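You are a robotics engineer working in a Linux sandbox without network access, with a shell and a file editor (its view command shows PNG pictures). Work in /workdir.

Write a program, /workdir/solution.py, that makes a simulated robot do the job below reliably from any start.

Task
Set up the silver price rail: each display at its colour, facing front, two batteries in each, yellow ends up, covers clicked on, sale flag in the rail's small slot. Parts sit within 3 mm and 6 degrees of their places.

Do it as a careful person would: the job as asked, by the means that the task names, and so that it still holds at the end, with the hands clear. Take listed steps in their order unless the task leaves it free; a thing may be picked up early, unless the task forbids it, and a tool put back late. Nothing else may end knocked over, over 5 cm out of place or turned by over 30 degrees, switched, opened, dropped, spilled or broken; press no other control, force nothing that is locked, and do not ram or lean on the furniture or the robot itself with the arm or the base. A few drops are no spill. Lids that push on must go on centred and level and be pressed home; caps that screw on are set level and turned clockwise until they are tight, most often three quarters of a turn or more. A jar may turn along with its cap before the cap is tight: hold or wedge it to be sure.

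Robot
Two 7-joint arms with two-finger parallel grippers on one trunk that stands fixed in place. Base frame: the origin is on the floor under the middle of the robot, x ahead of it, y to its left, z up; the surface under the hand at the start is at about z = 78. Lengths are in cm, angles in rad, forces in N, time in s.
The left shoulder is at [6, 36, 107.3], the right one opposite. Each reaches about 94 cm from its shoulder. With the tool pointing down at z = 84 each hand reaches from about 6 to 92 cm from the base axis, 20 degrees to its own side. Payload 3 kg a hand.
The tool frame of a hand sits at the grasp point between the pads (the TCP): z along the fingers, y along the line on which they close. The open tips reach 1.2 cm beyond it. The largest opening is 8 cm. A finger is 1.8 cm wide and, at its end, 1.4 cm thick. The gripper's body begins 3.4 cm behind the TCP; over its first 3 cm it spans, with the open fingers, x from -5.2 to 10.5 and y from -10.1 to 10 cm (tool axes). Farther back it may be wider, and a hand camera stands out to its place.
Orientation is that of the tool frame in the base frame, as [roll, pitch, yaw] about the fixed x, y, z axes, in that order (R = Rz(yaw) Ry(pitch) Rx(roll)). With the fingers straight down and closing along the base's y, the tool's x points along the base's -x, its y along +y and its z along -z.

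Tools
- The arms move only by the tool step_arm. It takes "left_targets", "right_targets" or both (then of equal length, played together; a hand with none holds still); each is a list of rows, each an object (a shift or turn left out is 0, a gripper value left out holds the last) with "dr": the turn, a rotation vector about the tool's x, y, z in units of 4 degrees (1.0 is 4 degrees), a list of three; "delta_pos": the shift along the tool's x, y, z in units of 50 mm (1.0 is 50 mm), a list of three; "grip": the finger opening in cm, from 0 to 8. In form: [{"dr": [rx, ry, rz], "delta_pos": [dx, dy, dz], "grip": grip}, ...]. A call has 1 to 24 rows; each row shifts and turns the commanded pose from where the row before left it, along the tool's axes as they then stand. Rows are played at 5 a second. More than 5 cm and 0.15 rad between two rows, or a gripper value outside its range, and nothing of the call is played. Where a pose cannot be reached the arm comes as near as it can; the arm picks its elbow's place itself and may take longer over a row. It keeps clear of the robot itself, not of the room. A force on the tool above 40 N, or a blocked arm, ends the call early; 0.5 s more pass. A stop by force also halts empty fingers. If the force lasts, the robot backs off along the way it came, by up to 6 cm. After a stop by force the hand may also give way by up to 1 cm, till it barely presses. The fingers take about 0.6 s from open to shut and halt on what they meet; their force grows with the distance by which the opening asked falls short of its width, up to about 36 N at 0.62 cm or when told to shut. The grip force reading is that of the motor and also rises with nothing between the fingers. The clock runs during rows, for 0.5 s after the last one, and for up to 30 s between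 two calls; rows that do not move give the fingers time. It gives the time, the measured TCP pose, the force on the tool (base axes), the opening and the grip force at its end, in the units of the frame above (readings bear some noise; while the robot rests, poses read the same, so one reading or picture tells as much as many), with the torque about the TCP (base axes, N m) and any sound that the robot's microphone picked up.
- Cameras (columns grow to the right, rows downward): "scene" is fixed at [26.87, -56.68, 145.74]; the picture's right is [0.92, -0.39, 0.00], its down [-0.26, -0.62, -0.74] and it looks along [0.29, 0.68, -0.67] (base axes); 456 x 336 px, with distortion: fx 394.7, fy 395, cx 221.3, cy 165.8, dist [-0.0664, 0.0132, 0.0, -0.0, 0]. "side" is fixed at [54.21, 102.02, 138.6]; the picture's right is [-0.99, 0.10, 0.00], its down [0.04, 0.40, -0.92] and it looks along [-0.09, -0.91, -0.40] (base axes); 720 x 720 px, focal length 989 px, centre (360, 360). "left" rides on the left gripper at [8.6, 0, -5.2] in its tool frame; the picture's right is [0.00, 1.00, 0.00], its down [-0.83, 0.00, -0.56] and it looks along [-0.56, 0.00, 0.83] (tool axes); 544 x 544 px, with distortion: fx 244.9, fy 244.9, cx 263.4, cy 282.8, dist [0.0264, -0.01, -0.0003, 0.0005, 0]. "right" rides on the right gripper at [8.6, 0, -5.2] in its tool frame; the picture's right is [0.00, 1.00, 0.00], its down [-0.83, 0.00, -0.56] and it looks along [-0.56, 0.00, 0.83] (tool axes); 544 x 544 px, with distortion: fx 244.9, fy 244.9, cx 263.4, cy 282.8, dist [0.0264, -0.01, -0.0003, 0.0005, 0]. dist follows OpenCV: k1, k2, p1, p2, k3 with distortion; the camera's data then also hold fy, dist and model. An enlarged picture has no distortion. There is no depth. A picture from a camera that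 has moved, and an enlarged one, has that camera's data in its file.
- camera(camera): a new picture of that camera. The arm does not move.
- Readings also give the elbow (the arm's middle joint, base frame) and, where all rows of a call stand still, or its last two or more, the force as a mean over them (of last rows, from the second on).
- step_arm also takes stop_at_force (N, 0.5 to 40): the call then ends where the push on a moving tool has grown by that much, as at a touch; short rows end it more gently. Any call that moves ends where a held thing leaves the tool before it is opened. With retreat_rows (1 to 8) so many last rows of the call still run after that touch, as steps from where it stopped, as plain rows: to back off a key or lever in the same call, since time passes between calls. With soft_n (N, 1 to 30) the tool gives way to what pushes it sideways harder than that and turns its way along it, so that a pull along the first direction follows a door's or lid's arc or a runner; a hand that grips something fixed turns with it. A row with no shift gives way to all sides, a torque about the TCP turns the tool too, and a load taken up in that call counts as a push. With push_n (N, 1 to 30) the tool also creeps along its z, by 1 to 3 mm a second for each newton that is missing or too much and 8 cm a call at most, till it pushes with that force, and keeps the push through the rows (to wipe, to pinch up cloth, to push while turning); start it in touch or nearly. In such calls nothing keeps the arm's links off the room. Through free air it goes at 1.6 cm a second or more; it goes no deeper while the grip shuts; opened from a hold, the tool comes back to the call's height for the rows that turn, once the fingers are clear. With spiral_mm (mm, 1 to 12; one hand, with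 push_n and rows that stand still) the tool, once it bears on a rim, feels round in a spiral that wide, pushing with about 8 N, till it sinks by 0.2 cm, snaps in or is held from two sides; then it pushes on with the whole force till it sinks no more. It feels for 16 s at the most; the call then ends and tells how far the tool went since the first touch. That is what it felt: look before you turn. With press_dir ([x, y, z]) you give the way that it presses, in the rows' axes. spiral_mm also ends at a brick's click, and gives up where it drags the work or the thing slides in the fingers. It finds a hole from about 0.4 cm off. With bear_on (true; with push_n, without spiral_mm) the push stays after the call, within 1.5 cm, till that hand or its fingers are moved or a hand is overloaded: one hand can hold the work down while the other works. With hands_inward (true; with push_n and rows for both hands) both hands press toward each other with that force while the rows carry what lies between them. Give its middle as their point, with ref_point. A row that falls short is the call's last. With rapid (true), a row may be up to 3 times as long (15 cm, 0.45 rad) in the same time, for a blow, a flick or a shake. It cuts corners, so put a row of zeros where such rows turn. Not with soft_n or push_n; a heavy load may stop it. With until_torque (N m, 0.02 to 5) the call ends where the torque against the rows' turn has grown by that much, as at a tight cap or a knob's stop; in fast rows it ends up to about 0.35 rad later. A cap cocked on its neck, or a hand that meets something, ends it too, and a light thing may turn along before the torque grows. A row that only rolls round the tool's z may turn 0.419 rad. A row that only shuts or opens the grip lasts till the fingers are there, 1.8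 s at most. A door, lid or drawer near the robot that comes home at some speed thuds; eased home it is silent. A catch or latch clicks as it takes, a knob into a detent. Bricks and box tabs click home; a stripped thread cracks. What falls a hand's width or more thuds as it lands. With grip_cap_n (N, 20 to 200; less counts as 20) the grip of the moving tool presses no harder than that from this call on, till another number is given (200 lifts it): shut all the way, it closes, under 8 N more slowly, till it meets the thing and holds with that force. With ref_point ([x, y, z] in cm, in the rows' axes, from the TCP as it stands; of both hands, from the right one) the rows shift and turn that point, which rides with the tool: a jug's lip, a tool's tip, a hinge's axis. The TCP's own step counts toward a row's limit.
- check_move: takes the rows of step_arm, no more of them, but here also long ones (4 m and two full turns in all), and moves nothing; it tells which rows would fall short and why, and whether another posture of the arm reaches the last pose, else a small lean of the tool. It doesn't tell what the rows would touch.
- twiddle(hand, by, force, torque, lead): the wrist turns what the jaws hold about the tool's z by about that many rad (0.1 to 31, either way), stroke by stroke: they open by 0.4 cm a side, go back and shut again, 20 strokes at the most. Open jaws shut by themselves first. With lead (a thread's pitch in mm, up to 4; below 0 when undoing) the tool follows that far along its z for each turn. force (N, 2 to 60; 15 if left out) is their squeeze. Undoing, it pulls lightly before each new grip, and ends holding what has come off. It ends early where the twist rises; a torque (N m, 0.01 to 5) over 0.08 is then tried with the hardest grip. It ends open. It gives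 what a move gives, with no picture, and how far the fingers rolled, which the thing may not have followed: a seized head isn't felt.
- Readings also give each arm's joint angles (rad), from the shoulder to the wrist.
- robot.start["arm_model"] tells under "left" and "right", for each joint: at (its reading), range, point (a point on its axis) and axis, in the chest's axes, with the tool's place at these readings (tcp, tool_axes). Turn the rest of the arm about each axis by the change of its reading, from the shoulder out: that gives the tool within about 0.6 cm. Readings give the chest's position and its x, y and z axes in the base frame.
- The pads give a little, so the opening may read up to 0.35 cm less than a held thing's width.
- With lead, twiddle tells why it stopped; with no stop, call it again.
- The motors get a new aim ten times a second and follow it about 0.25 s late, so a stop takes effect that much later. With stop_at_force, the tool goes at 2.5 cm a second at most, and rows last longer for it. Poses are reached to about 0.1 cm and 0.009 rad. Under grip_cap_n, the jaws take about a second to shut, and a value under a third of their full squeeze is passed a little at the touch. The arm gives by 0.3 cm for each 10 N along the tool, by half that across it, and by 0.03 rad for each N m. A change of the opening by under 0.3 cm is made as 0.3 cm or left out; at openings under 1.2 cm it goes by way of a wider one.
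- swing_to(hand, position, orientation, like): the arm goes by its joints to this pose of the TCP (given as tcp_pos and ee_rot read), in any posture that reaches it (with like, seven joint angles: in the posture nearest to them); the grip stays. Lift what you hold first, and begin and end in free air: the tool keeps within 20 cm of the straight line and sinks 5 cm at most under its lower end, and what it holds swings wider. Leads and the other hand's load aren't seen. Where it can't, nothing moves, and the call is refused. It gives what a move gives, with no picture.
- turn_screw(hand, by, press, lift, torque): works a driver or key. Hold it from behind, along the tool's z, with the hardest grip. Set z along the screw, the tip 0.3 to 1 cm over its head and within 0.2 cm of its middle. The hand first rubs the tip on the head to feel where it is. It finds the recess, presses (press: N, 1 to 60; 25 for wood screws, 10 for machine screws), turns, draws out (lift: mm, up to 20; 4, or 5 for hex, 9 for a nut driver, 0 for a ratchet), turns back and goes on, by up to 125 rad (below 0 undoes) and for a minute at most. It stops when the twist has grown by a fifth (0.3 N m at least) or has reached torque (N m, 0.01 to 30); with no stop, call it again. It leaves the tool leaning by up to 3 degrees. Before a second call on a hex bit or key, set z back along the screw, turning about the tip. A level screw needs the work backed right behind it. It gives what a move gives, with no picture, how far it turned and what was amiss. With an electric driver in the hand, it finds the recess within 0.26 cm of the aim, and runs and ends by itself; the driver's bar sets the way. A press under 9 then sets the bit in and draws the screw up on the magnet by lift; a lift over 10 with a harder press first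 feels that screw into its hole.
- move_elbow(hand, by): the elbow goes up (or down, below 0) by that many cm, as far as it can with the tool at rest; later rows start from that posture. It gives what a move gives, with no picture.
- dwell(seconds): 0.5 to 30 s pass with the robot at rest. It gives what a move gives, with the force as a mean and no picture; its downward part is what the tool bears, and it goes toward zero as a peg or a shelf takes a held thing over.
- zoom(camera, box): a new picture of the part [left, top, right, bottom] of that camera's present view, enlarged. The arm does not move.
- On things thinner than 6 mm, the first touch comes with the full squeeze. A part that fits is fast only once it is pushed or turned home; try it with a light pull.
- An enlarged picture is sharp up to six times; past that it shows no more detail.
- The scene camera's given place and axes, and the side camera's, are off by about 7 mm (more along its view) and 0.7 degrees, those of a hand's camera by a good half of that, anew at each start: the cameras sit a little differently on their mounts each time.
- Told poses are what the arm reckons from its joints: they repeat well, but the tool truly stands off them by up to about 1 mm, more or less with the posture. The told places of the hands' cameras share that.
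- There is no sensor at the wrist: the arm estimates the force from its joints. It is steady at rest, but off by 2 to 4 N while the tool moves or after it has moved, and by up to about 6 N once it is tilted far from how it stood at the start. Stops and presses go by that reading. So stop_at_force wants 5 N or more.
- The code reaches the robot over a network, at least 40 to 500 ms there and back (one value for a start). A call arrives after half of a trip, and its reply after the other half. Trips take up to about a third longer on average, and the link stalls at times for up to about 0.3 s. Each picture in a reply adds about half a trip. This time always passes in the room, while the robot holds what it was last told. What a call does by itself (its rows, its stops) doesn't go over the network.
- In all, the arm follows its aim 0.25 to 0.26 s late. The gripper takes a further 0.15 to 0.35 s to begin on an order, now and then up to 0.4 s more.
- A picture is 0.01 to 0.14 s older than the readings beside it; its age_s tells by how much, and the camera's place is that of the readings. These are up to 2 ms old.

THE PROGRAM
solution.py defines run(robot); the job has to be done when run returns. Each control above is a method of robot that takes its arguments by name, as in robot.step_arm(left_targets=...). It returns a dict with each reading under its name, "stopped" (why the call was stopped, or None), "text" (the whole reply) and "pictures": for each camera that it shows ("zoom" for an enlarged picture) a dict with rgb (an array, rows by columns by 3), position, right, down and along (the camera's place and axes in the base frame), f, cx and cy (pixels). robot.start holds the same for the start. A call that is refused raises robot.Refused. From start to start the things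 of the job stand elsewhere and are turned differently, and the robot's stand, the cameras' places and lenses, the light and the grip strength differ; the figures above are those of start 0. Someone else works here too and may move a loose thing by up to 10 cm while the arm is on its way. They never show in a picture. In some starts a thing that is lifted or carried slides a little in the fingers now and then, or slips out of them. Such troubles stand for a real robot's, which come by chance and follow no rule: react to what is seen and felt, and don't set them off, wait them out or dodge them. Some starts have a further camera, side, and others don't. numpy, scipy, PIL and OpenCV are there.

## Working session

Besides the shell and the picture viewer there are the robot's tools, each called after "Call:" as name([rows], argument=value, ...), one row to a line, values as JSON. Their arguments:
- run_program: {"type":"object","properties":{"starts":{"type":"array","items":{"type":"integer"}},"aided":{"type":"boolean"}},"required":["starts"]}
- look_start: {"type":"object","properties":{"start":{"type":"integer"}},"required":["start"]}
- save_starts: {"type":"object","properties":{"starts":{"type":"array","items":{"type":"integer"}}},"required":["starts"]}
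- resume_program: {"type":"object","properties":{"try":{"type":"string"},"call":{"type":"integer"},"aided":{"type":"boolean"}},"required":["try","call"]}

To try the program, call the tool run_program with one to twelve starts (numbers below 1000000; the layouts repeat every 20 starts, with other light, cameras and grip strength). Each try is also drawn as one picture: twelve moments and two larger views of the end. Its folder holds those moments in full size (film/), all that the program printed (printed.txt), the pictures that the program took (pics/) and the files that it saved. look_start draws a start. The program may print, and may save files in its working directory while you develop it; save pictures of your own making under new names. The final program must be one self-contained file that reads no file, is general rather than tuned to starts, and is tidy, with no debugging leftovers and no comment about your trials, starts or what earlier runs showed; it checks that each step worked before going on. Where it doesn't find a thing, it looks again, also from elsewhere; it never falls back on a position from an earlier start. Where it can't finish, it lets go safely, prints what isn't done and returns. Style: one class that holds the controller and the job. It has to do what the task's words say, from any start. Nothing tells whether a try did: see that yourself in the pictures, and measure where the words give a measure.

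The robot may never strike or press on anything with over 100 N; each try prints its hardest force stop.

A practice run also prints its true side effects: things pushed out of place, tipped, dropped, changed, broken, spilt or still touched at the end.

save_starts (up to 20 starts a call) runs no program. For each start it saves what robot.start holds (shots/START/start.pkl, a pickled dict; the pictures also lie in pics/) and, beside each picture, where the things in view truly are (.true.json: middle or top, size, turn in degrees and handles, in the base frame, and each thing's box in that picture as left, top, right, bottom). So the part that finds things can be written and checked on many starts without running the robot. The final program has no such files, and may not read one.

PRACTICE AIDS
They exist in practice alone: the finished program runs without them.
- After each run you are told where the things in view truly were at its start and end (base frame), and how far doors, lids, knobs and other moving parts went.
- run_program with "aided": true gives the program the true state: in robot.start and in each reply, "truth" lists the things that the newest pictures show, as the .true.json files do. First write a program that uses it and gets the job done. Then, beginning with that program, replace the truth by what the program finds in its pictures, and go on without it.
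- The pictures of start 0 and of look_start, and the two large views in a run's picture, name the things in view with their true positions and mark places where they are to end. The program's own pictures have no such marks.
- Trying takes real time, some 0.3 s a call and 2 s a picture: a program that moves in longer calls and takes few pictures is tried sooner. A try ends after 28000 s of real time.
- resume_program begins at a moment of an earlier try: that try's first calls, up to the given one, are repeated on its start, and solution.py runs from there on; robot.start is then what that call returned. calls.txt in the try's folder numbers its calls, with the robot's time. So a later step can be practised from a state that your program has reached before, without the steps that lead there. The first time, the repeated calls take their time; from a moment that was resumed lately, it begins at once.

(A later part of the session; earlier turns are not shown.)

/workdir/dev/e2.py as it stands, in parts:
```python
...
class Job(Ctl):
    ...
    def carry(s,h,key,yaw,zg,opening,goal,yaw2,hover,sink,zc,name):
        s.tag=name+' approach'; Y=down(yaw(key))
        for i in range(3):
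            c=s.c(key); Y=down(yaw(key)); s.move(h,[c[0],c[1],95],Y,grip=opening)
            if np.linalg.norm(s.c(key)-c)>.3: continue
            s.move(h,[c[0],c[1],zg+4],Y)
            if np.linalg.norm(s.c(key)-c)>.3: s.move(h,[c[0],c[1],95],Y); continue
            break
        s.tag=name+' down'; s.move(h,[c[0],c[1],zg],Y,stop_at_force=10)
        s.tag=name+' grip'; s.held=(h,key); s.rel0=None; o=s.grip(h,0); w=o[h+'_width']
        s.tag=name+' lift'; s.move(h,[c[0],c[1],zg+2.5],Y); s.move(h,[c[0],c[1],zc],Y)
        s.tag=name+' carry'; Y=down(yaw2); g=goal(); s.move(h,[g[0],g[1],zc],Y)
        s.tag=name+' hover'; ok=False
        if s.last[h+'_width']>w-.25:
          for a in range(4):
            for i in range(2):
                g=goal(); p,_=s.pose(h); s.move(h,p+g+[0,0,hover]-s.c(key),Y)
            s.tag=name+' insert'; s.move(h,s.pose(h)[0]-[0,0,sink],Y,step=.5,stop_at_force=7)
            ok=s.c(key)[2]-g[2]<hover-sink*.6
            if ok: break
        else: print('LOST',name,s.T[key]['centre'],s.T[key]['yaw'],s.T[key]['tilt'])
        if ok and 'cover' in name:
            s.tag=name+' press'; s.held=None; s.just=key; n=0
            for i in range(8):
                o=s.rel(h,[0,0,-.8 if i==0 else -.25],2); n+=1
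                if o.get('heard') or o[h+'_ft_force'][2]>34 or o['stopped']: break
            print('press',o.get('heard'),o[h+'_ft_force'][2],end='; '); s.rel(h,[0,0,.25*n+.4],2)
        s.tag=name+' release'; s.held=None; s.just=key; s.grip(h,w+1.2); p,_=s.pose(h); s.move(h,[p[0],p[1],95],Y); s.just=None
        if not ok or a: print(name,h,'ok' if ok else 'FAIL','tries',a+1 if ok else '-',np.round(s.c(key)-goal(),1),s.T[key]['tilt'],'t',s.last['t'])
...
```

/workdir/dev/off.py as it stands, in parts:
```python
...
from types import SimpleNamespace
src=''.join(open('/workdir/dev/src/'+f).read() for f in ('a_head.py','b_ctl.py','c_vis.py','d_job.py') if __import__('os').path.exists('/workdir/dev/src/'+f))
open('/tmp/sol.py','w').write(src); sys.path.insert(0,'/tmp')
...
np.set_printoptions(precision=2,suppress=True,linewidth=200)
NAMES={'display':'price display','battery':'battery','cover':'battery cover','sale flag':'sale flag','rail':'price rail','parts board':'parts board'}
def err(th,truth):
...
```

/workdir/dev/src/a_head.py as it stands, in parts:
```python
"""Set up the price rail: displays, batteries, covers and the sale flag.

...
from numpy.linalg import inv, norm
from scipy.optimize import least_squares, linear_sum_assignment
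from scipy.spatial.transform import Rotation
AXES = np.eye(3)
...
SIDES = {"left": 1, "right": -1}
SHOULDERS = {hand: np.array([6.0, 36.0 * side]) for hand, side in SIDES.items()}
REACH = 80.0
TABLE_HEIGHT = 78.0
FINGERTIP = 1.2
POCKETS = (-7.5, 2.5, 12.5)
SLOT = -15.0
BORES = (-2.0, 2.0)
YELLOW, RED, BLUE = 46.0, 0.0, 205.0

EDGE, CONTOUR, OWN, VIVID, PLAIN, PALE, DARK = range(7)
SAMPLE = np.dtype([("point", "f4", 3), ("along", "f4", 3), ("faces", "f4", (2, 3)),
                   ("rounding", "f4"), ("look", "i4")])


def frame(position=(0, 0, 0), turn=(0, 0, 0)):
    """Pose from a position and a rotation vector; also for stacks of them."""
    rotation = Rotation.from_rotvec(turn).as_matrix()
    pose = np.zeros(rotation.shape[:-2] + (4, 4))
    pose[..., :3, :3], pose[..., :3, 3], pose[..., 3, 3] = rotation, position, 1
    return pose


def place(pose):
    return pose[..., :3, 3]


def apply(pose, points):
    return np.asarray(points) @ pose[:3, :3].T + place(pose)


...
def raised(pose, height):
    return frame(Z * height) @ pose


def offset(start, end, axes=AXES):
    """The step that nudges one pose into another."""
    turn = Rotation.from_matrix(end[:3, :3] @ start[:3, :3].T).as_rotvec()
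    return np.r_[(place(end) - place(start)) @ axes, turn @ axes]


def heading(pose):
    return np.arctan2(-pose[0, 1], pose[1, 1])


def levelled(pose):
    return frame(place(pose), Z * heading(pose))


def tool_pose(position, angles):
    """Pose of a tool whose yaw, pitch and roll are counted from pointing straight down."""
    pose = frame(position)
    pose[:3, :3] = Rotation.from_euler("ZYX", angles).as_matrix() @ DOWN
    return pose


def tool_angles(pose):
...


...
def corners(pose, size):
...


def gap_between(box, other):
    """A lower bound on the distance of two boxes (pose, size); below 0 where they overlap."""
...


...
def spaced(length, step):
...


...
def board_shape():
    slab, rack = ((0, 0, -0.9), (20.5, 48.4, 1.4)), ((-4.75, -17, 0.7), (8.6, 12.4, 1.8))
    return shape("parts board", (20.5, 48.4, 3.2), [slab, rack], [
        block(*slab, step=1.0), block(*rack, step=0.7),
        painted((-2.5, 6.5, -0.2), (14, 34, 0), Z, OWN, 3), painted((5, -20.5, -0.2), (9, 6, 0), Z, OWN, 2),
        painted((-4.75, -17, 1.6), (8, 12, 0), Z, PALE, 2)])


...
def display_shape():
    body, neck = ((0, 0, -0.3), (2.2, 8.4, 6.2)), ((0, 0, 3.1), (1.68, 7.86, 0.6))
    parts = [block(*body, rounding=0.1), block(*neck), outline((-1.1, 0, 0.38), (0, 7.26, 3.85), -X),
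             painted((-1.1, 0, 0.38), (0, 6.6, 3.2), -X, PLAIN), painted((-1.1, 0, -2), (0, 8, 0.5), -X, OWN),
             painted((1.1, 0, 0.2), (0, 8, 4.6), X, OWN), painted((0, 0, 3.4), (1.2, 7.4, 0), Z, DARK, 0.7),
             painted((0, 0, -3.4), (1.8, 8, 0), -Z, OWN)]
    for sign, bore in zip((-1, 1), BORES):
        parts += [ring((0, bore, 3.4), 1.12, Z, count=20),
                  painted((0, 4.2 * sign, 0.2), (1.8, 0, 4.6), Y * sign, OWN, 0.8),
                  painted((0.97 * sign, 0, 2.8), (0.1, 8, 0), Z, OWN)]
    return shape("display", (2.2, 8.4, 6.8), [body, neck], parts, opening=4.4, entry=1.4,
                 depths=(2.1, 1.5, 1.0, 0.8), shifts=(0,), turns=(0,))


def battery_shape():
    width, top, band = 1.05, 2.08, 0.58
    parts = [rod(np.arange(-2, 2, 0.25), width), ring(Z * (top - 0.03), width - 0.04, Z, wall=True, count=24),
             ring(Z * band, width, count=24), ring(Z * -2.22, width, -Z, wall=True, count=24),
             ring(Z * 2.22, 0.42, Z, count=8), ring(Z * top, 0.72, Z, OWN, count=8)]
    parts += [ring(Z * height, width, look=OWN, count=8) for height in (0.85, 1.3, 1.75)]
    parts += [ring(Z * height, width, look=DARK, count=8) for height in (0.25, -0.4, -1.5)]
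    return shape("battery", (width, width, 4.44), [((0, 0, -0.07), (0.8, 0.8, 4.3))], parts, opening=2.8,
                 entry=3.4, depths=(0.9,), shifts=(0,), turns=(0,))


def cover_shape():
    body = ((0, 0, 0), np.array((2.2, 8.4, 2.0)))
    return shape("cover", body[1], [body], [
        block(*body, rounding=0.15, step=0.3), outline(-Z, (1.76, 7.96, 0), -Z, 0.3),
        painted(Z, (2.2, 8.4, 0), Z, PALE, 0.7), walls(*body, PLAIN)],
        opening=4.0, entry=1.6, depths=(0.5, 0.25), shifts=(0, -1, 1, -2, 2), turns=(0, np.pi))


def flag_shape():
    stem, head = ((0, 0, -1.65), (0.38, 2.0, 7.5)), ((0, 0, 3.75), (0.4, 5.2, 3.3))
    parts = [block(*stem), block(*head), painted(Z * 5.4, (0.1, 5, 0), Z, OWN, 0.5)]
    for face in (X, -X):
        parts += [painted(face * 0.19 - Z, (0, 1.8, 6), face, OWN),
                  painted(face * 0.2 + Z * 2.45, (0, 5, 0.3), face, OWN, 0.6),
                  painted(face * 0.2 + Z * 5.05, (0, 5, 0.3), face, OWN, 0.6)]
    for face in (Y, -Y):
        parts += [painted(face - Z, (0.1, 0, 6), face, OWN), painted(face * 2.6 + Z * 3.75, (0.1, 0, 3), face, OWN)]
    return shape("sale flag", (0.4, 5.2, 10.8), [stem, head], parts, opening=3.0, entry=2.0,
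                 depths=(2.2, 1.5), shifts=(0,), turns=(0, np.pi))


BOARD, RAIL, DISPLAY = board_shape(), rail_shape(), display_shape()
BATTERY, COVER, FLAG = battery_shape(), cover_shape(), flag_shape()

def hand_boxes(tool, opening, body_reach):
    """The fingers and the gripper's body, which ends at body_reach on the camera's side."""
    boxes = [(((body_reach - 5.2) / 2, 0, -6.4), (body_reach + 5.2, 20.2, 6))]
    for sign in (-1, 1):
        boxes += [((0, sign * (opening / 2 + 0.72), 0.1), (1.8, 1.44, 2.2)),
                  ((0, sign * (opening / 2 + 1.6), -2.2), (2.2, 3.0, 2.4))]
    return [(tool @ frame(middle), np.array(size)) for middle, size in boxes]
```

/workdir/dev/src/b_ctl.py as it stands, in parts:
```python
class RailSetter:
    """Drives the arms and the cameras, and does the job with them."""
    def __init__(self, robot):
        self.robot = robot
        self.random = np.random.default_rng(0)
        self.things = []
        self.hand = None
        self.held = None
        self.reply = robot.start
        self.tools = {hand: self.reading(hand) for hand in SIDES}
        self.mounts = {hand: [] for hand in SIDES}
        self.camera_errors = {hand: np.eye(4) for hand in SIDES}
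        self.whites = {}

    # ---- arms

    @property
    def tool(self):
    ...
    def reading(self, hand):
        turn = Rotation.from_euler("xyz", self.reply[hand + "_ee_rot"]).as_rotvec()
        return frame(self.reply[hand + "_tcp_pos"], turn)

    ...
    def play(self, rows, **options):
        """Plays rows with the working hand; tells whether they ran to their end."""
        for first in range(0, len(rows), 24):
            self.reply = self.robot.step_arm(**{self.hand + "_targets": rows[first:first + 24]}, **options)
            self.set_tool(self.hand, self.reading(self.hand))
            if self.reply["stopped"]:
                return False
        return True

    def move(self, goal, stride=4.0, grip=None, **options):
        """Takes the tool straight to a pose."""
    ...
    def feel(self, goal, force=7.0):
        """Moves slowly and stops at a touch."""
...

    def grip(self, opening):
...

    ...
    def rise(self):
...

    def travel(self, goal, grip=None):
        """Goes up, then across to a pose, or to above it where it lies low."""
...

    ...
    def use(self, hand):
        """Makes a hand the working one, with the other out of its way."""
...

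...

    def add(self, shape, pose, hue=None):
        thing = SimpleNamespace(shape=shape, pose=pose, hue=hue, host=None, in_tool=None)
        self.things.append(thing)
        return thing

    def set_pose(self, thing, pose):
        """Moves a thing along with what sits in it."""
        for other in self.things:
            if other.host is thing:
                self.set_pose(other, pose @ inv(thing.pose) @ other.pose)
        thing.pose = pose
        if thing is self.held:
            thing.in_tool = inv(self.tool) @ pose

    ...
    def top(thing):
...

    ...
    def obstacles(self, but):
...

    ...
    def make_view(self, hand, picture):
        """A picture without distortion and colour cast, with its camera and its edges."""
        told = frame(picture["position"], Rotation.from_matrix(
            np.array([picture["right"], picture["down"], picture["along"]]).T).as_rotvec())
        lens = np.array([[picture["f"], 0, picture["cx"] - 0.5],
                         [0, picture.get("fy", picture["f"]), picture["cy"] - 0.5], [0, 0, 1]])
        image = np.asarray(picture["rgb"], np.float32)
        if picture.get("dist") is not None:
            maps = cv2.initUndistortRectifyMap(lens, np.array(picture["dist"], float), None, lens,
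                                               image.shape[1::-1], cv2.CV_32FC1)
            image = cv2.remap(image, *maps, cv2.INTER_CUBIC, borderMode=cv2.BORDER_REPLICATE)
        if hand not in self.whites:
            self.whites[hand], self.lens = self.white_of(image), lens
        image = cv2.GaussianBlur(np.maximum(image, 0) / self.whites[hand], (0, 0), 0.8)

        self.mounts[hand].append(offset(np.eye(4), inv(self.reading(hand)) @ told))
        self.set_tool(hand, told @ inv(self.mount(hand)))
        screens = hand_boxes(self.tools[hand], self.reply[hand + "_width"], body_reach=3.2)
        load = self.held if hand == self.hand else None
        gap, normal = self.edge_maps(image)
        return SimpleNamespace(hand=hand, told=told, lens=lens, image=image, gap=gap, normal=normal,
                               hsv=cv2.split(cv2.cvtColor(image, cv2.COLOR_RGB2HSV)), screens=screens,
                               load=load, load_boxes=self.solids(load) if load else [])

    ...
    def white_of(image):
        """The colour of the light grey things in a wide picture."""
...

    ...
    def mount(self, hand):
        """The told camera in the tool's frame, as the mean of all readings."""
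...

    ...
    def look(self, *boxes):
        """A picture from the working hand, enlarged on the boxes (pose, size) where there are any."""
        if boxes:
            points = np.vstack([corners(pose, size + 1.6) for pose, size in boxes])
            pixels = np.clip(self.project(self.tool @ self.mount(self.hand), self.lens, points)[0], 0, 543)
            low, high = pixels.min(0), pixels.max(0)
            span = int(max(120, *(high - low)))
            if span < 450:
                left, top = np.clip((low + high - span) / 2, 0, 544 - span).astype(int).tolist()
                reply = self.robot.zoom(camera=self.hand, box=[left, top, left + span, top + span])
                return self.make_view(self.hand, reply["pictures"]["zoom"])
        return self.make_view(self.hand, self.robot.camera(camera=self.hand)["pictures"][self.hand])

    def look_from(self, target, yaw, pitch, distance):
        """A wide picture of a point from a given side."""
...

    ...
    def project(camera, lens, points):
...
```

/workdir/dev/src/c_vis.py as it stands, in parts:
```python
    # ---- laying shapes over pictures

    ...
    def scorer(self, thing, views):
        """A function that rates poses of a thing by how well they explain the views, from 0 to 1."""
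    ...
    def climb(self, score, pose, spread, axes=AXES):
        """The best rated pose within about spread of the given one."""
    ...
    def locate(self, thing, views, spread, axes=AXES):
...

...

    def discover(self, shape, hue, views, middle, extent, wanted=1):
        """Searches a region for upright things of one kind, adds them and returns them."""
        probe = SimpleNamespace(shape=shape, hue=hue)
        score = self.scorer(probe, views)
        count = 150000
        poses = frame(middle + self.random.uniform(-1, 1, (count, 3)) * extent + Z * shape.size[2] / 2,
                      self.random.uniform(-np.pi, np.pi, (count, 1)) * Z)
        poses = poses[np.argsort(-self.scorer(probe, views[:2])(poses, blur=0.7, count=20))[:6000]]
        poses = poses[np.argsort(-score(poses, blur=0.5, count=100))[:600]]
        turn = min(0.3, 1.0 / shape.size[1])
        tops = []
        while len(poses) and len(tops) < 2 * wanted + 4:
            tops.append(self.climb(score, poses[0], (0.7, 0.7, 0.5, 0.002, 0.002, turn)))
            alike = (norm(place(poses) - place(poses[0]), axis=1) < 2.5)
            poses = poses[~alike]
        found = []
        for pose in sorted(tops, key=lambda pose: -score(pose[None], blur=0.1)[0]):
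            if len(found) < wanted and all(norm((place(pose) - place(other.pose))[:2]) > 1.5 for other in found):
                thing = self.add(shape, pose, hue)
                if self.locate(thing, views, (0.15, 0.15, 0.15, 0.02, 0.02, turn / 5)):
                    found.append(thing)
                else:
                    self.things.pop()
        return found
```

```bash
cd /workdir/dev/src && df -h /workdir | tail -1 && python3 - <<'E'
s=open('b_ctl.py').read()
s=s.replace("        self.whites = {}\n","        self.whites = {}\n        self.lenses = {}\n        self.rail = None\n        self.board = None\n")
s=s.replace("self.whites[hand], self.lens = self.white_of(image), lens","self.whites[hand], self.lenses[hand] = self.white_of(image), lens")
s=s.replace("pixels = np.clip(self.project(self.tool @ self.mount(self.hand), self.lens, points)[0], 0, 543)",
"camera = self.tool @ self.mount(self.hand) @ self.camera_errors[self.hand]\n            pixels = np.clip(self.project(camera, self.lenses[self.hand], points)[0], 0, 543)")
s=s.replace("host=None, in_tool=None)","host=None, seat=None, in_tool=None)")
open('b_ctl.py','w').write(s)
s=open('a_head.py').read()
s=s.replace("from scipy.optimize import least_squares, linear_sum_assignment","from scipy.optimize import least_squares")
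s=s.replace("""opening=4.4, entry=1.4,
                 depths=(2.1, 1.5, 1.0, 0.8), shifts=(0,), turns=(0,))""","""entry=1.4,
                 depths=(2.1, 1.5, 1.0, 0.8), shifts=(0,), spins=ACROSS, turns=(0,))""")
s=s.replace("""parts, opening=2.8,
                 entry=3.4, depths=(0.9,), shifts=(0,), turns=(0,))""","""parts, entry=3.4,
                 depths=(0.9,), shifts=(0,), spins=ALL_ROUND, turns=ALL_ROUND)""")
s=s.replace("opening=4.0, entry=1.6, depths=(0.5, 0.25), shifts=(0, -1, 1, -2, 2), turns=(0, np.pi))","entry=1.6, depths=(0.5, 0.25), shifts=(0, -1, 1, -2, 2), spins=ACROSS, turns=(0, np.pi))")
s=s.replace("""opening=3.0, entry=2.0,
                 depths=(2.2, 1.5), shifts=(0,), turns=(0, np.pi))""","""entry=2.0,
                 depths=(2.2, 1.5), shifts=(0,), spins=ACROSS, turns=(0, np.pi))""")
s=s.replace("YELLOW, RED, BLUE = 46.0, 0.0, 205.0\n","""YELLOW, RED, BLUE = 46.0, 0.0, 205.0

ACROSS = (-np.pi / 2, np.pi / 2)
ALL_ROUND = tuple(np.arange(8) * np.pi / 4)

# How far a pose may be off, as shifts and turns: along the base's axes, or the tool's for a held part.
STANDING = (0.4, 0.4, 0.15, 0.03, 0.03, 0.06)
MEASURED = (0.1, 0.1, 0.08, 0.015, 0.015, 0.01)
HELD = (0.3, 0.1, 0.5, 0.02, 0.08, 0.02)

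# Views of the left hand (the right one's mirror them): shift from the middle, yaw, pitch, distance.
SURVEY = (((0, 0), 0.4, -0.1, 34), ((-2, 13), 0, 0.4, 28), ((0, -12), 0, -0.3, 26),
          ((-3, -10), -0.8, 0.1, 24), ((4, 4), -1.57, 0, 21))
# Where a part that meets the rim is tried next, across and along its seat.
RETRIES = ((0, 0), (0, 0), (0.06, 0), (-0.06, 0), (0, 0.09), (0, -0.09), (0.11, 0.06), (-0.11, -0.06),
           (0.11, -0.12), (-0.11, 0.12))
""")
open('a_head.py','w').write(s)
s=open('c_vis.py').read()
a=s.index('    def discover(')
s=s[:a]+'''    def candidates(self, thing, views, middle, extent, count):
        """The likeliest poses of a thing that stands anywhere in a region, best first."""
        score, size, seeds = self.scorer(thing, views), thing.shape.size, 150000
        poses = frame(middle + self.random.uniform(-1, 1, (seeds, 3)) * extent + Z * size[2] / 2,
                      self.random.uniform(-np.pi, np.pi, (seeds, 1)) * Z)
        poses = poses[np.argsort(-self.scorer(thing, views[:2])(poses, blur=0.7, count=20))[:6000]]
        poses = poses[np.argsort(-score(poses, blur=0.5, count=100))[:600]]
        best = []
        while len(poses) and len(best) < count:
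            best.append(self.climb(score, poses[0], (0.7, 0.7, 0.5, 0.002, 0.002, min(0.3, 1 / size[1]))))
            poses = poses[norm(place(poses) - place(poses[0]), axis=1) > 2.5]
        return sorted(best, key=lambda pose: -score(pose[None], blur=0.1)[0])

    def confirm(self, thing, pose, views):
        """Takes a candidate pose for a thing if the views bear it out and no twin of it is there."""
        twins = [other for other in self.things if other.shape is thing.shape and other is not thing]
        if any(norm(place(pose) - place(other.pose)) < 1.5 for other in twins):
            return False
        last = thing.pose
        self.set_pose(thing, pose)
        if self.locate(thing, views, (0.15, 0.15, 0.15, 0.02, 0.02, min(0.06, 0.2 / thing.shape.size[1]))):
            return True
        self.set_pose(thing, last)
        return False

    def discover(self, shape, hue, views, middle, extent, wanted=1):
        """Adds up to so many new things of one kind from a region, and returns them."""
        found = []
        for pose in self.candidates(new_thing(shape, hue), views, middle, extent, 2 * wanted + 4):
            thing = new_thing(shape, hue)
            if len(found) < wanted and self.confirm(thing, pose, views):
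                found.append(thing)
                self.things.append(thing)
        return found

'''
open('c_vis.py','w').write(s)
s=open('b_ctl.py').read()
a=s.index('    def add(self'); b=s.index('    def set_pose(')
s=s[:a]+s[b:]
open('b_ctl.py','w').write(s)
s=open('a_head.py').read()
s=s.replace('''def hand_boxes(''','''def new_thing(shape, hue):
    """A thing in the room; once fitted it has a host and a seat, its pose in the host's frame."""
    return SimpleNamespace(shape=shape, hue=hue, pose=np.eye(4), host=None, seat=None, in_tool=None)


def hand_boxes(''')
open('a_head.py','w').write(s)
E
cat > d_job.py <<'E'
    # ---- finding things

    def nearest_hand(self, point):
        return min(SIDES, key=lambda hand: norm(point[:2] - SHOULDERS[hand]) - 10 * (hand == self.hand))

    def rail_views(self):
        """Wide pictures of the table, one after the other, from ever new places."""
        yield from [self.make_view(hand, self.robot.start["pictures"][hand]) for hand in SIDES]
        for x, y in product((60, 45, 72), (5, 25, -18)):
            self.use(self.nearest_hand(np.array([x, y])))
            yield self.look_from(np.array([x, y, TABLE_HEIGHT]), 0, 0, 40)

    def views_around(self, middle):
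        """Pairs of pictures of a place, each pair from new sides."""
        for pair in (((0, 0.3), (-0.5, -0.1)), ((-1.4, 0.2), (0.5, 0.1)), ((-2.0, 0.1), (0, -0.3))):
            yield [self.look_from(middle, yaw * SIDES[self.hand], pitch, 30) for yaw, pitch in pair]

    def survey(self):
        """Finds the rail and the board, calibrates the cameras on them and returns the pictures."""
        for view in self.rail_views():
            self.things = []
            if not self.discover(RAIL, None, [view], np.array([60, 3, TABLE_HEIGHT + 1.4]), (26, 38, 1.2)):
                continue
            middle, views = apply(self.things.pop().pose, (-6, -4, 0)), []
            for hand, side in SIDES.items():
                self.use(hand)
                views += [self.look_from(middle + (x, y * side, 0), yaw * side, pitch, distance)
                          for (x, y), yaw, pitch, distance in SURVEY]
            for shape, hue, depth in ((RAIL, None, 1.5), (BOARD, BLUE, 2.9)):
                any(self.discover(shape, hue, [one], middle - Z * depth, (18, 18, 0.8)) for one in views[::len(SURVEY)])
            if len(self.things) == 2 and self.calibrate(self.things, views):
                self.rail, self.board = self.things
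                return views
        raise RuntimeError("the rail and its parts board were not found")

    def mark_hues(self, views):
        """The hues of the colour marks in front of the rail's pockets."""
        hues = []
        for y in POCKETS:
            points, sightings = apply(self.rail.pose, (-1.85, y, 1.5) + spaced(7, 0.5) * Y), []
            for view in views:
                camera = self.camera(view)
                pixels = self.project(camera, view.lens, points)[0].round().astype(int)
                inside = ((pixels >= 0) & (pixels < view.gap.shape[::-1])).all(1)
                sightings += [view.hsv[0][row, column] for column, row in pixels[inside] if view.hsv[1][row, column] > 0.4]
            angles = np.exp(1j * np.radians(sightings))
            hues.append(sightings[np.argmin(abs(angles[:, None] - angles).sum(1))])
        return hues

    def collect(self, shape, hue, wanted, views):
        """Finds the parts of one kind on and around the board, with more pictures if some are missing."""
        middle = apply(self.board.pose, (0, 0, -0.7))
        found = self.discover(shape, hue, views, middle, (15, 28, 1.0), wanted)
        for y in (-16, 16, 0):
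            if len(found) < wanted:
                spot = apply(self.board.pose, (-4, y, -0.7))
                self.use(self.nearest_hand(spot))
                found += self.discover(shape, hue, next(self.views_around(spot)), spot, (18, 20, 1.0), wanted - len(found))
        return found

    def find_again(self, thing):
        """Searches round the last place of a thing that has been moved or has fallen."""
        middle = np.r_[place(thing.pose)[:2], place(self.board.pose)[2]]
        for views in self.views_around(middle):
            if any(self.confirm(thing, pose, views) for pose in self.candidates(thing, views, middle, (13, 13, 1.8), 6)):
                return True
        return False

    # ---- handling

    def clearance(self, tool, opening, part):
        """How far the hand would be from the table and from every thing but the part."""
        boxes = hand_boxes(tool, opening, body_reach=10.5)
        table = apply(self.board.pose, (0, 0, -1.6))[2]
        gaps = [corners(*box)[:, 2].min() - table for box in boxes]
        return min(gaps + [gap_between(*pair) for pair in product(boxes, self.obstacles(but=part))])

    def headroom(self, tool, part):
        """How far above a pose the hand has to stay to let go of the part freely."""
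        return next((lift for lift in np.arange(0, 2.5, 0.1)
                     if self.clearance(raised(tool, lift), part.shape.size[0] + 1, part) > 0.15), np.inf)

    def strain(self, hand, tool):
        """How awkward a pose is for an arm."""
        distance = norm(place(tool)[:2] - SHOULDERS[hand])
        yaw = tool_angles(tool)[0] * SIDES[hand]
        if distance > REACH:
            return np.inf
        return ((yaw + np.pi / 4) / (np.pi / 2)) ** 4 + 0.3 * abs(yaw) + 0.3 * max(0, distance - 72)

    @staticmethod
    def goal(host, seat):
        """Where a part is to end, upright, with the host as last measured."""
        return levelled(host.pose @ seat)

    def plan(self, part, host, seat):
        """The easiest grasp that is free of collisions both at the part and at its seat, or None."""
        shape, plans = part.shape, []
        for hand, depth, shift, spin, turn in product(SIDES, shape.depths, shape.shifts, shape.spins, shape.turns):
            hold = tool_pose((0, shift, shape.size[2] / 2 - depth), (spin, 0, 0))
            turned = seat @ frame(turn=Z * turn)
            grasp, release = self.grasp_pose(part, hold), self.goal(host, turned) @ hold
            cost = (self.strain(hand, grasp) + self.strain(hand, release) + (hand != self.hand)
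                    + 3 * (shape.depths[0] - depth) + abs(shift))
            plans.append(SimpleNamespace(hand=hand, hold=hold, seat=turned, grasp=grasp, release=release, cost=cost))
        for plan in sorted((plan for plan in plans if plan.cost < 30), key=lambda plan: plan.cost):
            for plan.opening in shape.size[0] + np.array([2.0, 1.0]):
                if (self.clearance(plan.grasp, plan.opening, part) > 0.15
                        and self.headroom(plan.release, part) <= max(0.2, shape.entry - 1.8)):
                    return plan
        return None

    @staticmethod
    def grasp_pose(part, hold):
        """The tool at its place on the part, but pointing straight down even if the part leans."""
        return tool_pose(place(part.pose @ hold), (tool_angles(part.pose @ hold)[0], 0, 0))

    def holding(self):
        """Tells whether the part is still between the fingers."""
        if self.held and self.opening < 0.55 * self.held.shape.size[0]:
            self.held = None
        return self.held is not None

    def box(self, thing):
        return thing.pose, thing.shape.size

    def pick(self, part, plan):
        """Takes the part and draws it out of its place."""
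        size = part.shape.size
        self.use(plan.hand)
        self.travel(plan.grasp, grip=plan.opening)
        if not self.locate(part, [self.look(self.box(part))], STANDING):
            return False
        grasp = self.grasp_pose(part, plan.hold)
        self.move(raised(grasp, self.top(part) + FINGERTIP + 0.6 - place(grasp)[2]))
        if not self.locate(part, [self.look(self.box(part))], STANDING):
            return False
        grasp = self.grasp_pose(part, plan.hold)
        if not self.feel(grasp) and place(self.tool)[2] > place(grasp)[2] + 0.3:
            return False
        self.grip(0)
        if abs(self.opening - size[0]) > min(0.3, size[0] / 2):
            self.grip(plan.opening)
            return False
        self.held, part.host = part, None
        part.in_tool = inv(plan.hold)
        self.feel(raised(self.tool, 2.5), force=15)
        return self.holding()

    def measure_load(self, view):
        return self.locate(self.held, [view], HELD, self.tool[:3, :3])

    def carry(self, host, seat):
        """Brings the held part beside and above its seat and measures both; returns that picture."""
        part = self.held
        for _ in range(3):
            tool = self.goal(host, seat) @ inv(part.in_tool)
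            aside = 3.0 * np.sign(tool[:2, 1] @ (SHOULDERS[self.hand] - place(tool)[:2]))
            self.travel(tool @ frame(Y * aside))
            if not self.holding():
                return None
            view = self.look(self.box(part), self.surroundings(host, seat))
            self.measure_load(view)
            if self.locate(host, [view], (0.3, 0.3, 0.1, 0.01, 0.01, 0.02) if host is self.rail else STANDING):
                return view
            if not self.find_again(self.rail):
                return None
        return None

    def surroundings(self, host, seat):
        """The part of the host that shows where a seat is."""
        if host is self.rail:
            return host.pose @ frame(Y * seat[1, 3] + Z * 1.5), np.array([5.0, 14.0, 0.0])
        return host.pose @ frame(Z * 2), np.array([2.2, 8.4, 2.8])

    def line_up(self, host, seat, first_view, heights):
        """Lowers the held part to just above its seat, correcting by what each picture shows."""
        part, size = self.held, self.held.shape.size
        foot = frame(-Z * size[2] / 2)
        for height in heights:
            self.feel(raised(self.goal(host, seat), part.shape.entry + height) @ inv(part.in_tool))
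            if not self.holding():
                return False
            view = self.look(self.box(part), self.surroundings(host, seat))
            measured = self.measure_load(view)
            self.locate(host, [first_view, view], MEASURED)
            miss = corners(part.pose @ foot, size * (X + Y)) - corners(self.goal(host, seat) @ foot, size * (X + Y))
            if measured and height < 0.5 and abs(miss[:, :2]).max() < 0.06:
                break
        return True

    def insert(self, host, seat):
        """Sets the held part into its seat, as deep as the fingers allow."""
        part, first_view = self.held, self.carry(host, seat)
        if first_view is None:
            return False
        above = raised(self.goal(host, seat), part.shape.entry + 2.0) @ inv(part.in_tool)
        self.travel(above)
        self.move(above)
        for attempt, shift in enumerate(RETRIES):
            aim = seat @ frame((*shift, 0))
            if not self.line_up(host, aim, first_view, (0.4, 0.4, 0.4) if attempt else (1.3, 0.4, 0.4, 0.4)):
                return False
            start, seated = self.tool, self.goal(host, seat)
            short = self.headroom(seated @ inv(part.in_tool), part)
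            short = short if 0.2 < short < np.inf else -0.15
            self.feel(raised(start, place(seated)[2] + short - place(part.pose)[2]))
            if not self.holding():
                return False
            self.measure_load(self.look(self.box(part)))
            if place(part.pose)[2] - place(seated)[2] < max(short, 0) + 0.38:
                return True
            self.move(raised(self.tool, 0.5))
        return False

    def press(self):
        """Presses down, harder step by step, till a click is heard; then eases off."""
        start = self.tool
        for depth in (0.5, *[0.25] * 11):
            pushed = self.move(raised(self.tool, -depth), stride=0.2)
            if self.reply.get("heard") or not pushed or self.reply[self.hand + "_ft_force"][2] > 36:
                break
        clicked = bool(self.reply.get("heard"))
        self.relax(start)
        return clicked

    def relax(self, start):
        self.move(raised(self.tool, self.reply[self.hand + "_ft_force"][2] / 20))

    def let_go(self):
        part, self.held = self.held, None
        self.grip(part.shape.size[0] + 1.0)
        self.rise()

    def put_down(self, pose):
        """Sets the held part down where it came from."""
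        tool = pose @ inv(self.held.in_tool)
        self.travel(tool)
        self.feel(tool)
        if self.holding():
            self.let_go()

    def seated(self, part, host, seat):
        """Looks whether a part sits in its seat."""
        self.set_pose(part, host.pose @ seat)
        view = self.look(self.box(part), self.surroundings(host, seat))
        if not self.locate(part, [view], (0.2, 0.2, 0.4, 0.03, 0.03, 0.03)):
            return False
        miss = offset(host.pose @ seat, part.pose)
        return norm(miss[:2]) < 0.4 and miss[2] < 0.3 and norm(miss[3:5]) < 0.1

    def fit(self, part, host, seat):
        """Moves a part to its seat in a host; tells whether it is home."""
        for _ in range(6):
            plan, origin = self.plan(part, host, seat), part.pose
            if plan is None:
                return False
            if self.pick(part, plan) and self.insert(host, plan.seat):
                clicked = part.shape is not COVER or self.press()
                self.let_go()
                if self.seated(part, host, plan.seat) and clicked:
                    part.host, part.seat = host, plan.seat
                    return True
            if self.holding():
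                self.put_down(origin)
            self.grip(plan.opening)
            self.rise()
            if not self.find_again(part):
                return False
        return False

    # ---- the job

    def work(self):
        views = self.survey()
        hues = self.mark_hues(views)
        views = [views[index] for index in (0, 5, 1, 6)]
        displays = [self.collect(DISPLAY, hue, 1, views) for hue in hues]
        flags = self.collect(FLAG, RED, 1, views)
        batteries = self.collect(BATTERY, YELLOW, 6, views)
        covers = self.collect(COVER, None, 3, views)
        for battery in batteries:
            battery.pose = frame(place(battery.pose), Z * heading(self.rail.pose))

        jobs = [(found[0], self.rail, frame((0, y, 3.5))) for found, y in zip(displays, POCKETS) if found]
        while jobs:
            plans = [self.plan(*job) for job in jobs]
            job = jobs.pop(int(np.argmin([plan.hold[2, 3] if plan else np.inf for plan in plans])))
            self.fit(*job)

        displays = [found[0] for found in displays if found and found[0].host]
        batteries.sort(key=lambda battery: apply(inv(self.rail.pose), place(battery.pose)) @ (-0.1, 1, 0))
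        for battery, (display, y) in zip(batteries, product(displays, BORES)):
            self.fit(battery, display, frame((0, y, 2.2)))
        covers.sort(key=lambda cover: apply(inv(self.rail.pose), place(cover.pose))[1])
        for cover, display in zip(covers, displays):
            self.fit(cover, display, frame((0, 0, 3.8)))
        for flag in flags:
            self.fit(flag, self.rail, frame((0, SLOT, 4.9)))
        print("not done:", [thing.shape.name for thing in self.things[2:] if not thing.host])


def run(robot):
    RailSetter(robot).work()
E
cat > ../wrap.py <<'E'


import pickle, time, traceback
NAMES={'display':'price display','battery':'battery','cover':'battery cover','sale flag':'sale flag','rail':'price rail','parts board':'parts board'}
class Spy:
    def __init__(s,r): s.r=r; s.start=r.start; s.Refused=r.Refused; s.truth=r.start.get('truth',[]); s.n=0; s.t=0
    def __getattr__(s,name):
        def f(**k):
            o=getattr(s.r,name)(**k); s.n+=1; s.truth=o.get('truth',s.truth); s.t=o.get('t',s.t)
            if name=='step_arm':
                h='left' if 'left_targets' in k else 'right'
                note([l for l in o['text'].split('\n') if 'reach' in l or 'short' in l] or '','  step',s.n,h[0],len(k[h+'_targets']),o[h+'_tcp_pos'],'F',o[h+'_ft_force'],'w',o[h+'_width'],(o['stopped'] or '')[:70],o.get('heard',''))
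            return o
        return f
LOG=open('log.txt','w')
def note(*a): print(*a,file=LOG,flush=True)
np.set_printoptions(precision=2,suppress=True,linewidth=250)
class Dev(RailSetter):
    def __init__(s,r):
        super().__init__(r); s.V=[]; s.M=[]; s.ev=[]
    def snap(s,t): return (id(t),t.shape.name,t.hue,t.pose.copy())
    def make_view(s,hand,picture):
        v=super().make_view(hand,picture); v.n=len(s.V); v.call=s.robot.n
        s.V.append(dict(call=s.robot.n,hand=hand,pic={k:x for k,x in picture.items() if k!='rgb'},screens=v.screens,load=id(v.load) if v.load else None,load_boxes=v.load_boxes,tool=s.tools[hand],truth=s.robot.truth,width=s.reply[hand+'_width']))
        return v
    def err(s,th,pose):
        T=[t for t in s.robot.truth if t['name']==NAMES[th.shape.name]]
        if not T or pose is None: return None
        t=min(T,key=lambda t:norm(place(pose)-t['centre']))
        return np.r_[place(pose)-t['centre'],(np.degrees(heading(pose))-t['yaw'])%180-90 if th.shape is not BATTERY else 0,np.degrees(np.arccos(min(1,pose[2,2]))),t['tilt']]
    def measure(s,thing,views,spread,axes=AXES):
        rec=dict(thing=s.snap(thing),things=[s.snap(t) for t in s.things],views=[v.n for v in views],spread=spread,axes=axes,errors=dict(s.camera_errors),held=thing is s.held,call=s.robot.n,truth=s.robot.truth)
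        p=super().measure(thing,views,spread,axes); rec.update(pose=p,rating=s.rating); s.M.append(rec)
        note('   M%d'%(len(s.M)-1),thing.shape.name,'HELD' if thing is s.held else '',[v.call for v in views],'r %.2f'%s.rating,'FAIL' if p is None else f'moved {offset(thing.pose,p,axes)*np.repeat((1,57.3),3)} err {s.err(thing,p)}', place(inv(s.tool)@p) if thing is s.held and p is not None else '')
        if p is None and s.rail: s.ev.append(f'nofit {thing.shape.name} M{len(s.M)-1} {s.rating:.2f}')
        return p
    def calibrate(s,l,v):
        r=super().calibrate(l,v); note('CAL',r,[offset(np.eye(4),s.camera_errors[h])*np.repeat((1,100),3) for h in SIDES],[s.err(t,t.pose) for t in l]); return r
    def line_up(s,*a):
        s.tries+=1; return super().line_up(*a)
    def find_again(s,t):
        n=s.robot.n; r=super().find_again(t); s.ev.append(f'refind {t.shape.name}@{n} {r}'); return r
    def fit(s,part,host,seat):
        note('FIT',part.shape.name,place(part.pose),'call',s.robot.n); s.tries=0; s.ev=[]
        r=super().fit(part,host,seat); note('FIT END',r,s.tries)
        print(part.shape.name[0]+s.hand[0].upper()+str(s.tries)+('' if r else ' FAILED'),*s.ev,end='; '); return r
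def run(robot):
    s=Dev(Spy(robot)); t=time.time()
    try: s.work()
    finally:
        print('real %.0f cpu %.0f pics %d'%(time.time()-t,time.process_time(),len(s.V)))
        pickle.dump((s.V,s.M,s.whites),open('log.pkl','wb'))
E
cat > ../mk.sh <<'E'
#!/bin/bash
# mk.sh [dev] : builds solution.py from dev/src (with the dev wrapper if asked)
cd /workdir/dev; cat src/*.py > ../solution.py; [ "$1" = dev ] && cat wrap.py >> ../solution.py; python3 -m py_compile ../solution.py; rm -rf ../__pycache__
E
chmod +x ../mk.sh; ../mk.sh dev
```

```text
/dev/vda        252G  1.9G   80G   3% /
```

Call:
run_program(starts=[0], aided=true)

```text
start 0: the program ran to its end; ended at 691 s after 499 calls; force stops 0; side effects: none; picture: runs/018_start0/film.png
truly, at the start (base frame, cm): price display middle [53.5, 4.1, 82.0], turned -90.0 degrees; battery middle [53.0, -16.0, 81.9], turned -90.0 degrees; battery middle [53.0, -20.5, 81.9], turned -90.0 degrees; price display middle [53.5, -7.3, 82.0], turned -90.0 degrees; battery middle [53.0, -25.0, 81.9], turned -90.0 degrees; battery middle [48.0, -16.0, 81.9], turned -90.0 degrees; price display middle [53.5, 15.5, 82.0], turned -90.0 degrees; battery middle [48.0, -20.5, 81.9], turned -90.0 degrees; battery middle [48.0, -25.0, 81.9], turned -90.0 degrees; sale flag middle [61.8, -23.5, 83.6], turned -90.0 degrees; battery cover middle [47.5, 4.1, 80.4], turned -90.0 degrees; battery cover middle [46.1, -10.5, 80.4], turned 142.0 degrees; battery cover middle [47.5, 15.5, 80.4], turned -90.0 degrees; delivery note middle [74.4, -20.0, 78.0], turned -95.0 degrees; parts board middle [55.2, -3.5, 79.6], turned -90.0 degrees; crumpled paper middle [73.1, -5.6, 79.6]
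truly, at the end (base frame, cm): price display middle [62.5, 13.5, 84.4], turned -90.0 degrees; battery middle [62.4, 11.5, 86.6], turned -89.0 degrees; battery middle [62.5, 1.5, 86.6], turned -89.0 degrees; price display middle [62.5, 3.5, 84.4], turned -90.0 degrees; battery middle [62.5, -8.5, 86.6], turned -90.0 degrees; battery middle [62.5, 15.5, 86.6], turned -90.0 degrees; price display middle [62.5, -6.5, 84.4], turned -90.0 degrees; battery middle [62.6, 5.5, 86.6], turned -90.0 degrees; battery middle [62.5, -4.5, 86.6], turned -90.0 degrees; sale flag middle [62.4, -13.8, 87.9], turned 90.0 degrees; battery cover middle [62.5, 3.5, 88.2], turned -90.0 degrees; battery cover middle [62.5, -6.5, 88.2], turned 90.0 degrees; battery cover middle [62.5, 13.5, 88.2], turned -90.0 degrees; price rail middle [62.5, 1.0, 80.9], turned -90.0 degrees; parts board middle [55.2, -3.5, 79.6], turned -90.0 degrees; crumpled paper middle [73.1, -5.6, 79.6]
truly, parts that move: right bench drawer slides from 0 (shut) to 380 (open) mm: 0 at the start, 0 to 0 on the way, 0 at the end
dR1; dL1; dL1; bR1; bR1; bR1; bR1; bR1; bL1; cL1; cL1; cL1; sR13 nofit sale flag M178 0.31 nofit sale flag M179 0.33 nofit sale flag M180 0.29 nofit sale flag M181 0.30 nofit sale flag M182 0.32 nofit sale flag M183 0.31 nofit sale flag M184 0.25 nofit sale flag M185 0.47 nofit sale flag M186 0.50 nofit sale flag M187 0.48 refind sale flag@335 True nofit sale flag M191 0.35 nofit sale flag M192 0.32 nofit sale flag M193 0.31 nofit sale flag M194 0.32 nofit sale flag M195 0.27 nofit sale flag M196 0.25 refind sale flag@352 True nofit sale flag M268 0.39 nofit sale flag M269 0.38 nofit sale flag M270 0.32 nofit sale flag M271 0.34 nofit sale flag M272 0.33 nofit sale flag M273 0.28 nofit sale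 flag M274 0.48 refind sale flag@465 True; not done: []
real 1744 cpu 97 pics 174
```

```bash
cd /workdir
grep -n "CAL\|FIT" runs/018_start0/log.txt | head -40; sed -n '/FIT display/,/FIT END/p' runs/018_start0/log.txt | head -32 | cut -c1-200; head -5 runs/018_start0/calls.txt; ls -l --time-style=full-iso runs/018_start0/pics/*.png | awk '{print $7,$9}' | sed -n '5,30p'
```

```text
38:CAL True [array([-0.19,  0.31, -0.07,  0.21,  0.05, -0.13]), array([-0.23, -0.09, -0.3 , -0.14, -0.36,  0.32])] [array([ 0.  , -0.02, -0.1 , -0.03,  0.  ,  0.  ]), array([ 0.06, -0.01, -0.1 , -0.05,  0.  ,  0.  ])]
52:FIT display [53.47 15.48 81.94] call 24
77:FIT END True 1
78:FIT display [53.47  4.06 81.98] call 45
105:FIT END True 1
106:FIT display [53.46 -7.31 81.96] call 68
131:FIT END True 1
132:FIT battery [ 53.   -25.02  81.97] call 89
159:FIT END True 1
160:FIT battery [ 47.98 -25.02  81.92] call 112
185:FIT END True 1
186:FIT battery [ 52.99 -20.51  81.92] call 133
214:FIT END True 1
215:FIT battery [ 47.98 -20.51  81.91] call 156
240:FIT END True 1
241:FIT battery [ 52.97 -16.    82.01] call 177
266:FIT END True 1
267:FIT battery [ 47.99 -16.01  81.9 ] call 198
297:FIT END True 1
298:FIT cover [ 46.08 -10.49  80.34] call 223
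327:FIT END True 1
328:FIT cover [47.49  4.11 80.36] call 248
358:FIT END True 1
359:FIT cover [47.5  15.51 80.33] call 274
389:FIT END True 1
390:FIT sale flag [ 61.78 -23.48  83.52] call 300
644:FIT END True 13
FIT display [53.47 15.48 81.94] call 24
   step 25 r 6 [53.5, 15.33, 91.34] F [-0.2, -0.2, 0.6] w 4.2  
   M36 display  [26] r 0.87 moved [ 0.08  0.04 -0.01 -0.13 -0.76  0.03] err [ 0.05  0.02 -0.07 -0.04  0.42  0.  ] 
   step 27 r 2 [53.57, 15.47, 87.16] F [0.1, 0.4, 0.9] w 4.2  
   M37 display  [28] r 0.85 moved [ 0.01  0.02  0.01  0.2  -0.07 -0.02] err [ 0.06  0.04 -0.06 -0.05  0.21  0.  ] 
   step 29 r 8 [53.45, 15.5, 83.19] F [-1.4, -1.6, 3.5] w 4.2  
   step 30 r 1 [53.43, 15.52, 83.23] F [-0.8, -2.6, 3.6] w 2.2  
   step 31 r 6 [53.47, 15.51, 85.76] F [-1.3, 0.2, -2.4] w 2.2  
   step 32 r 3 [53.47, 15.48, 94.97] F [1.5, 1.0, -0.1] w 2.2  
   step 33 r 6 [59.44, -6.45, 94.9] F [0.2, 1.1, -0.9] w 2.2  
   M38 display HELD [34] r 0.75 moved [ 0.02 -0.01 -0.02  0.27  0.06  0.13] err [ 0.01  0.07 -0.06 -0.22  0.44  0.  ] [ 0.02 -0.01  1.28]
   M39 rail  [34] r 0.73 moved [-0.03  0.09 -0.06  0.37  0.26  0.2 ] err [-0.03  0.08 -0.16  0.17  0.45  0.  ] 
   step 35 r 1 [62.53, -6.41, 94.85] F [-0.5, 0.4, -0.8] w 2.2  
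   step 36 r 2 [62.49, -6.4, 88.92] F [-0.1, 0.4, 0.6] w 2.2  
   step 37 r 2 [62.53, -6.45, 88.15] F [-0.5, 1.2, 2.7] w 2.2  
   M40 display HELD [38] r 0.73 moved [-0.02 -0.    0.01  0.04  0.04 -0.03] err [ 0.05  0.11 -0.06  0.28  0.27  0.  ] [ 0.01 -0.01  1.29]
   M41 rail  [34, 38] r 0.68 moved [-0.01  0.02 -0.01 -0.04  0.57 -0.02] err [-0.03  0.1  -0.17  0.14  0.89  0.  ] 
   step 39 r 2 [62.53, -6.53, 87.3] F [-0.4, -0.4, 1.6] w 2.2  
   M42 display HELD [40] r 0.73 moved [ 0.   -0.   -0.01 -0.06 -0.04  0.  ] err [ 0.05  0.06 -0.08  0.27  0.28  0.  ] [ 0.01 -0.01  1.28]
   M43 rail  [34, 40] r 0.68 moved [-0.01 -0.02  0.01 -0.19  0.48 -0.06] err [-0.04  0.08 -0.17  0.08  1.31  0.  ] 
   step 41 r 4 [62.49, -6.47, 85.62] F [0.0, -0.2, 1.8] w 2.2 stopped in row 4 (right hand): the force on the tool changed by as muc 
   M44 display HELD [42] r 0.72 moved [ 0.02  0.   -0.01 -0.16  0.31  0.02] err [ 0.02  0.07 -0.05  0.26  0.14  0.  ] [ 0.03 -0.01  1.27]
   step 43 r 1 [62.49, -6.46, 85.62] F [-0.1, -0.1, 1.8] w 3.2  
   step 44 r 2 [62.5, -6.5, 91.32] F [-0.8, 0.8, -1.1] w 3.2  
   M45 display  [45] r 0.81 moved [-0.06  0.04  0.07 -0.27 -1.19  0.28] err [-0.01  0.12 -0.11  0.36  0.18  0.  ] 
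FIT END True 1
FIT display [53.47  4.06 81.98] call 45
   step 46 r 3 [62.5, -6.56, 101.9] F [0.2, 0.7, 0.9] w 3.2  
   step 47 r 13 [35.75, -45.74, 110.07] F [-0.4, 1.9, 1.1] w 3.2  
   step 48 l 13 [53.29, 4.08, 91.22] F [-0.6, 0.2, -0.4] w 4.2  
   M46 display  [49] r 0.92 moved [ 0.07  0.   -0.06  0.65 -0.66  0.02] err [ 0.04 -0.04 -0.08 -0.01  0.33  0.  ] 
   step 50 l 2 [53.48, 4.04, 87.11] F [-1.3, 1.4, 0.5] w 4.2  
1 2.1 s step_arm
2 4.9 s step_arm
3 7.5 s step_arm
4 7.8 s camera
5 9.8 s step_arm
00:00:00.000000000 runs/018_start0/pics/005_left.png
00:00:00.000000000 runs/018_start0/pics/007_left.png
00:00:00.000000000 runs/018_start0/pics/009_left.png
00:00:00.000000000 runs/018_start0/pics/012_left.png
00:00:00.000000000 runs/018_start0/pics/014_left.png
00:00:00.000000000 runs/018_start0/pics/020_right.png
00:00:00.000000000 runs/018_start0/pics/022_right.png
00:00:00.000000000 runs/018_start0/pics/024_right.png
00:00:00.000000000 runs/018_start0/pics/027_right.png
00:00:00.000000000 runs/018_start0/pics/029_right.png
00:00:00.000000000 runs/018_start0/pics/033_zoom.png
00:00:00.000000000 runs/018_start0/pics/035_zoom.png
00:00:00.000000000 runs/018_start0/pics/043_zoom.png
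00:00:00.000000000 runs/018_start0/pics/047_zoom.png
00:00:00.000000000 runs/018_start0/pics/050_zoom.png
00:00:00.000000000 runs/018_start0/pics/052_zoom.png
00:00:00.000000000 runs/018_start0/pics/056_zoom.png
00:00:00.000000000 runs/018_start0/pics/061_zoom.png
00:00:00.000000000 runs/018_start0/pics/064_zoom.png
00:00:00.000000000 runs/018_start0/pics/071_zoom.png
00:00:00.000000000 runs/018_start0/pics/076_zoom.png
00:00:00.000000000 runs/018_start0/pics/078_zoom.png
00:00:00.000000000 runs/018_start0/pics/081_zoom.png
00:00:00.000000000 runs/018_start0/pics/084_zoom.png
00:00:00.000000000 runs/018_start0/pics/086_zoom.png
00:00:00.000000000 runs/018_start0/pics/089_zoom.png
```

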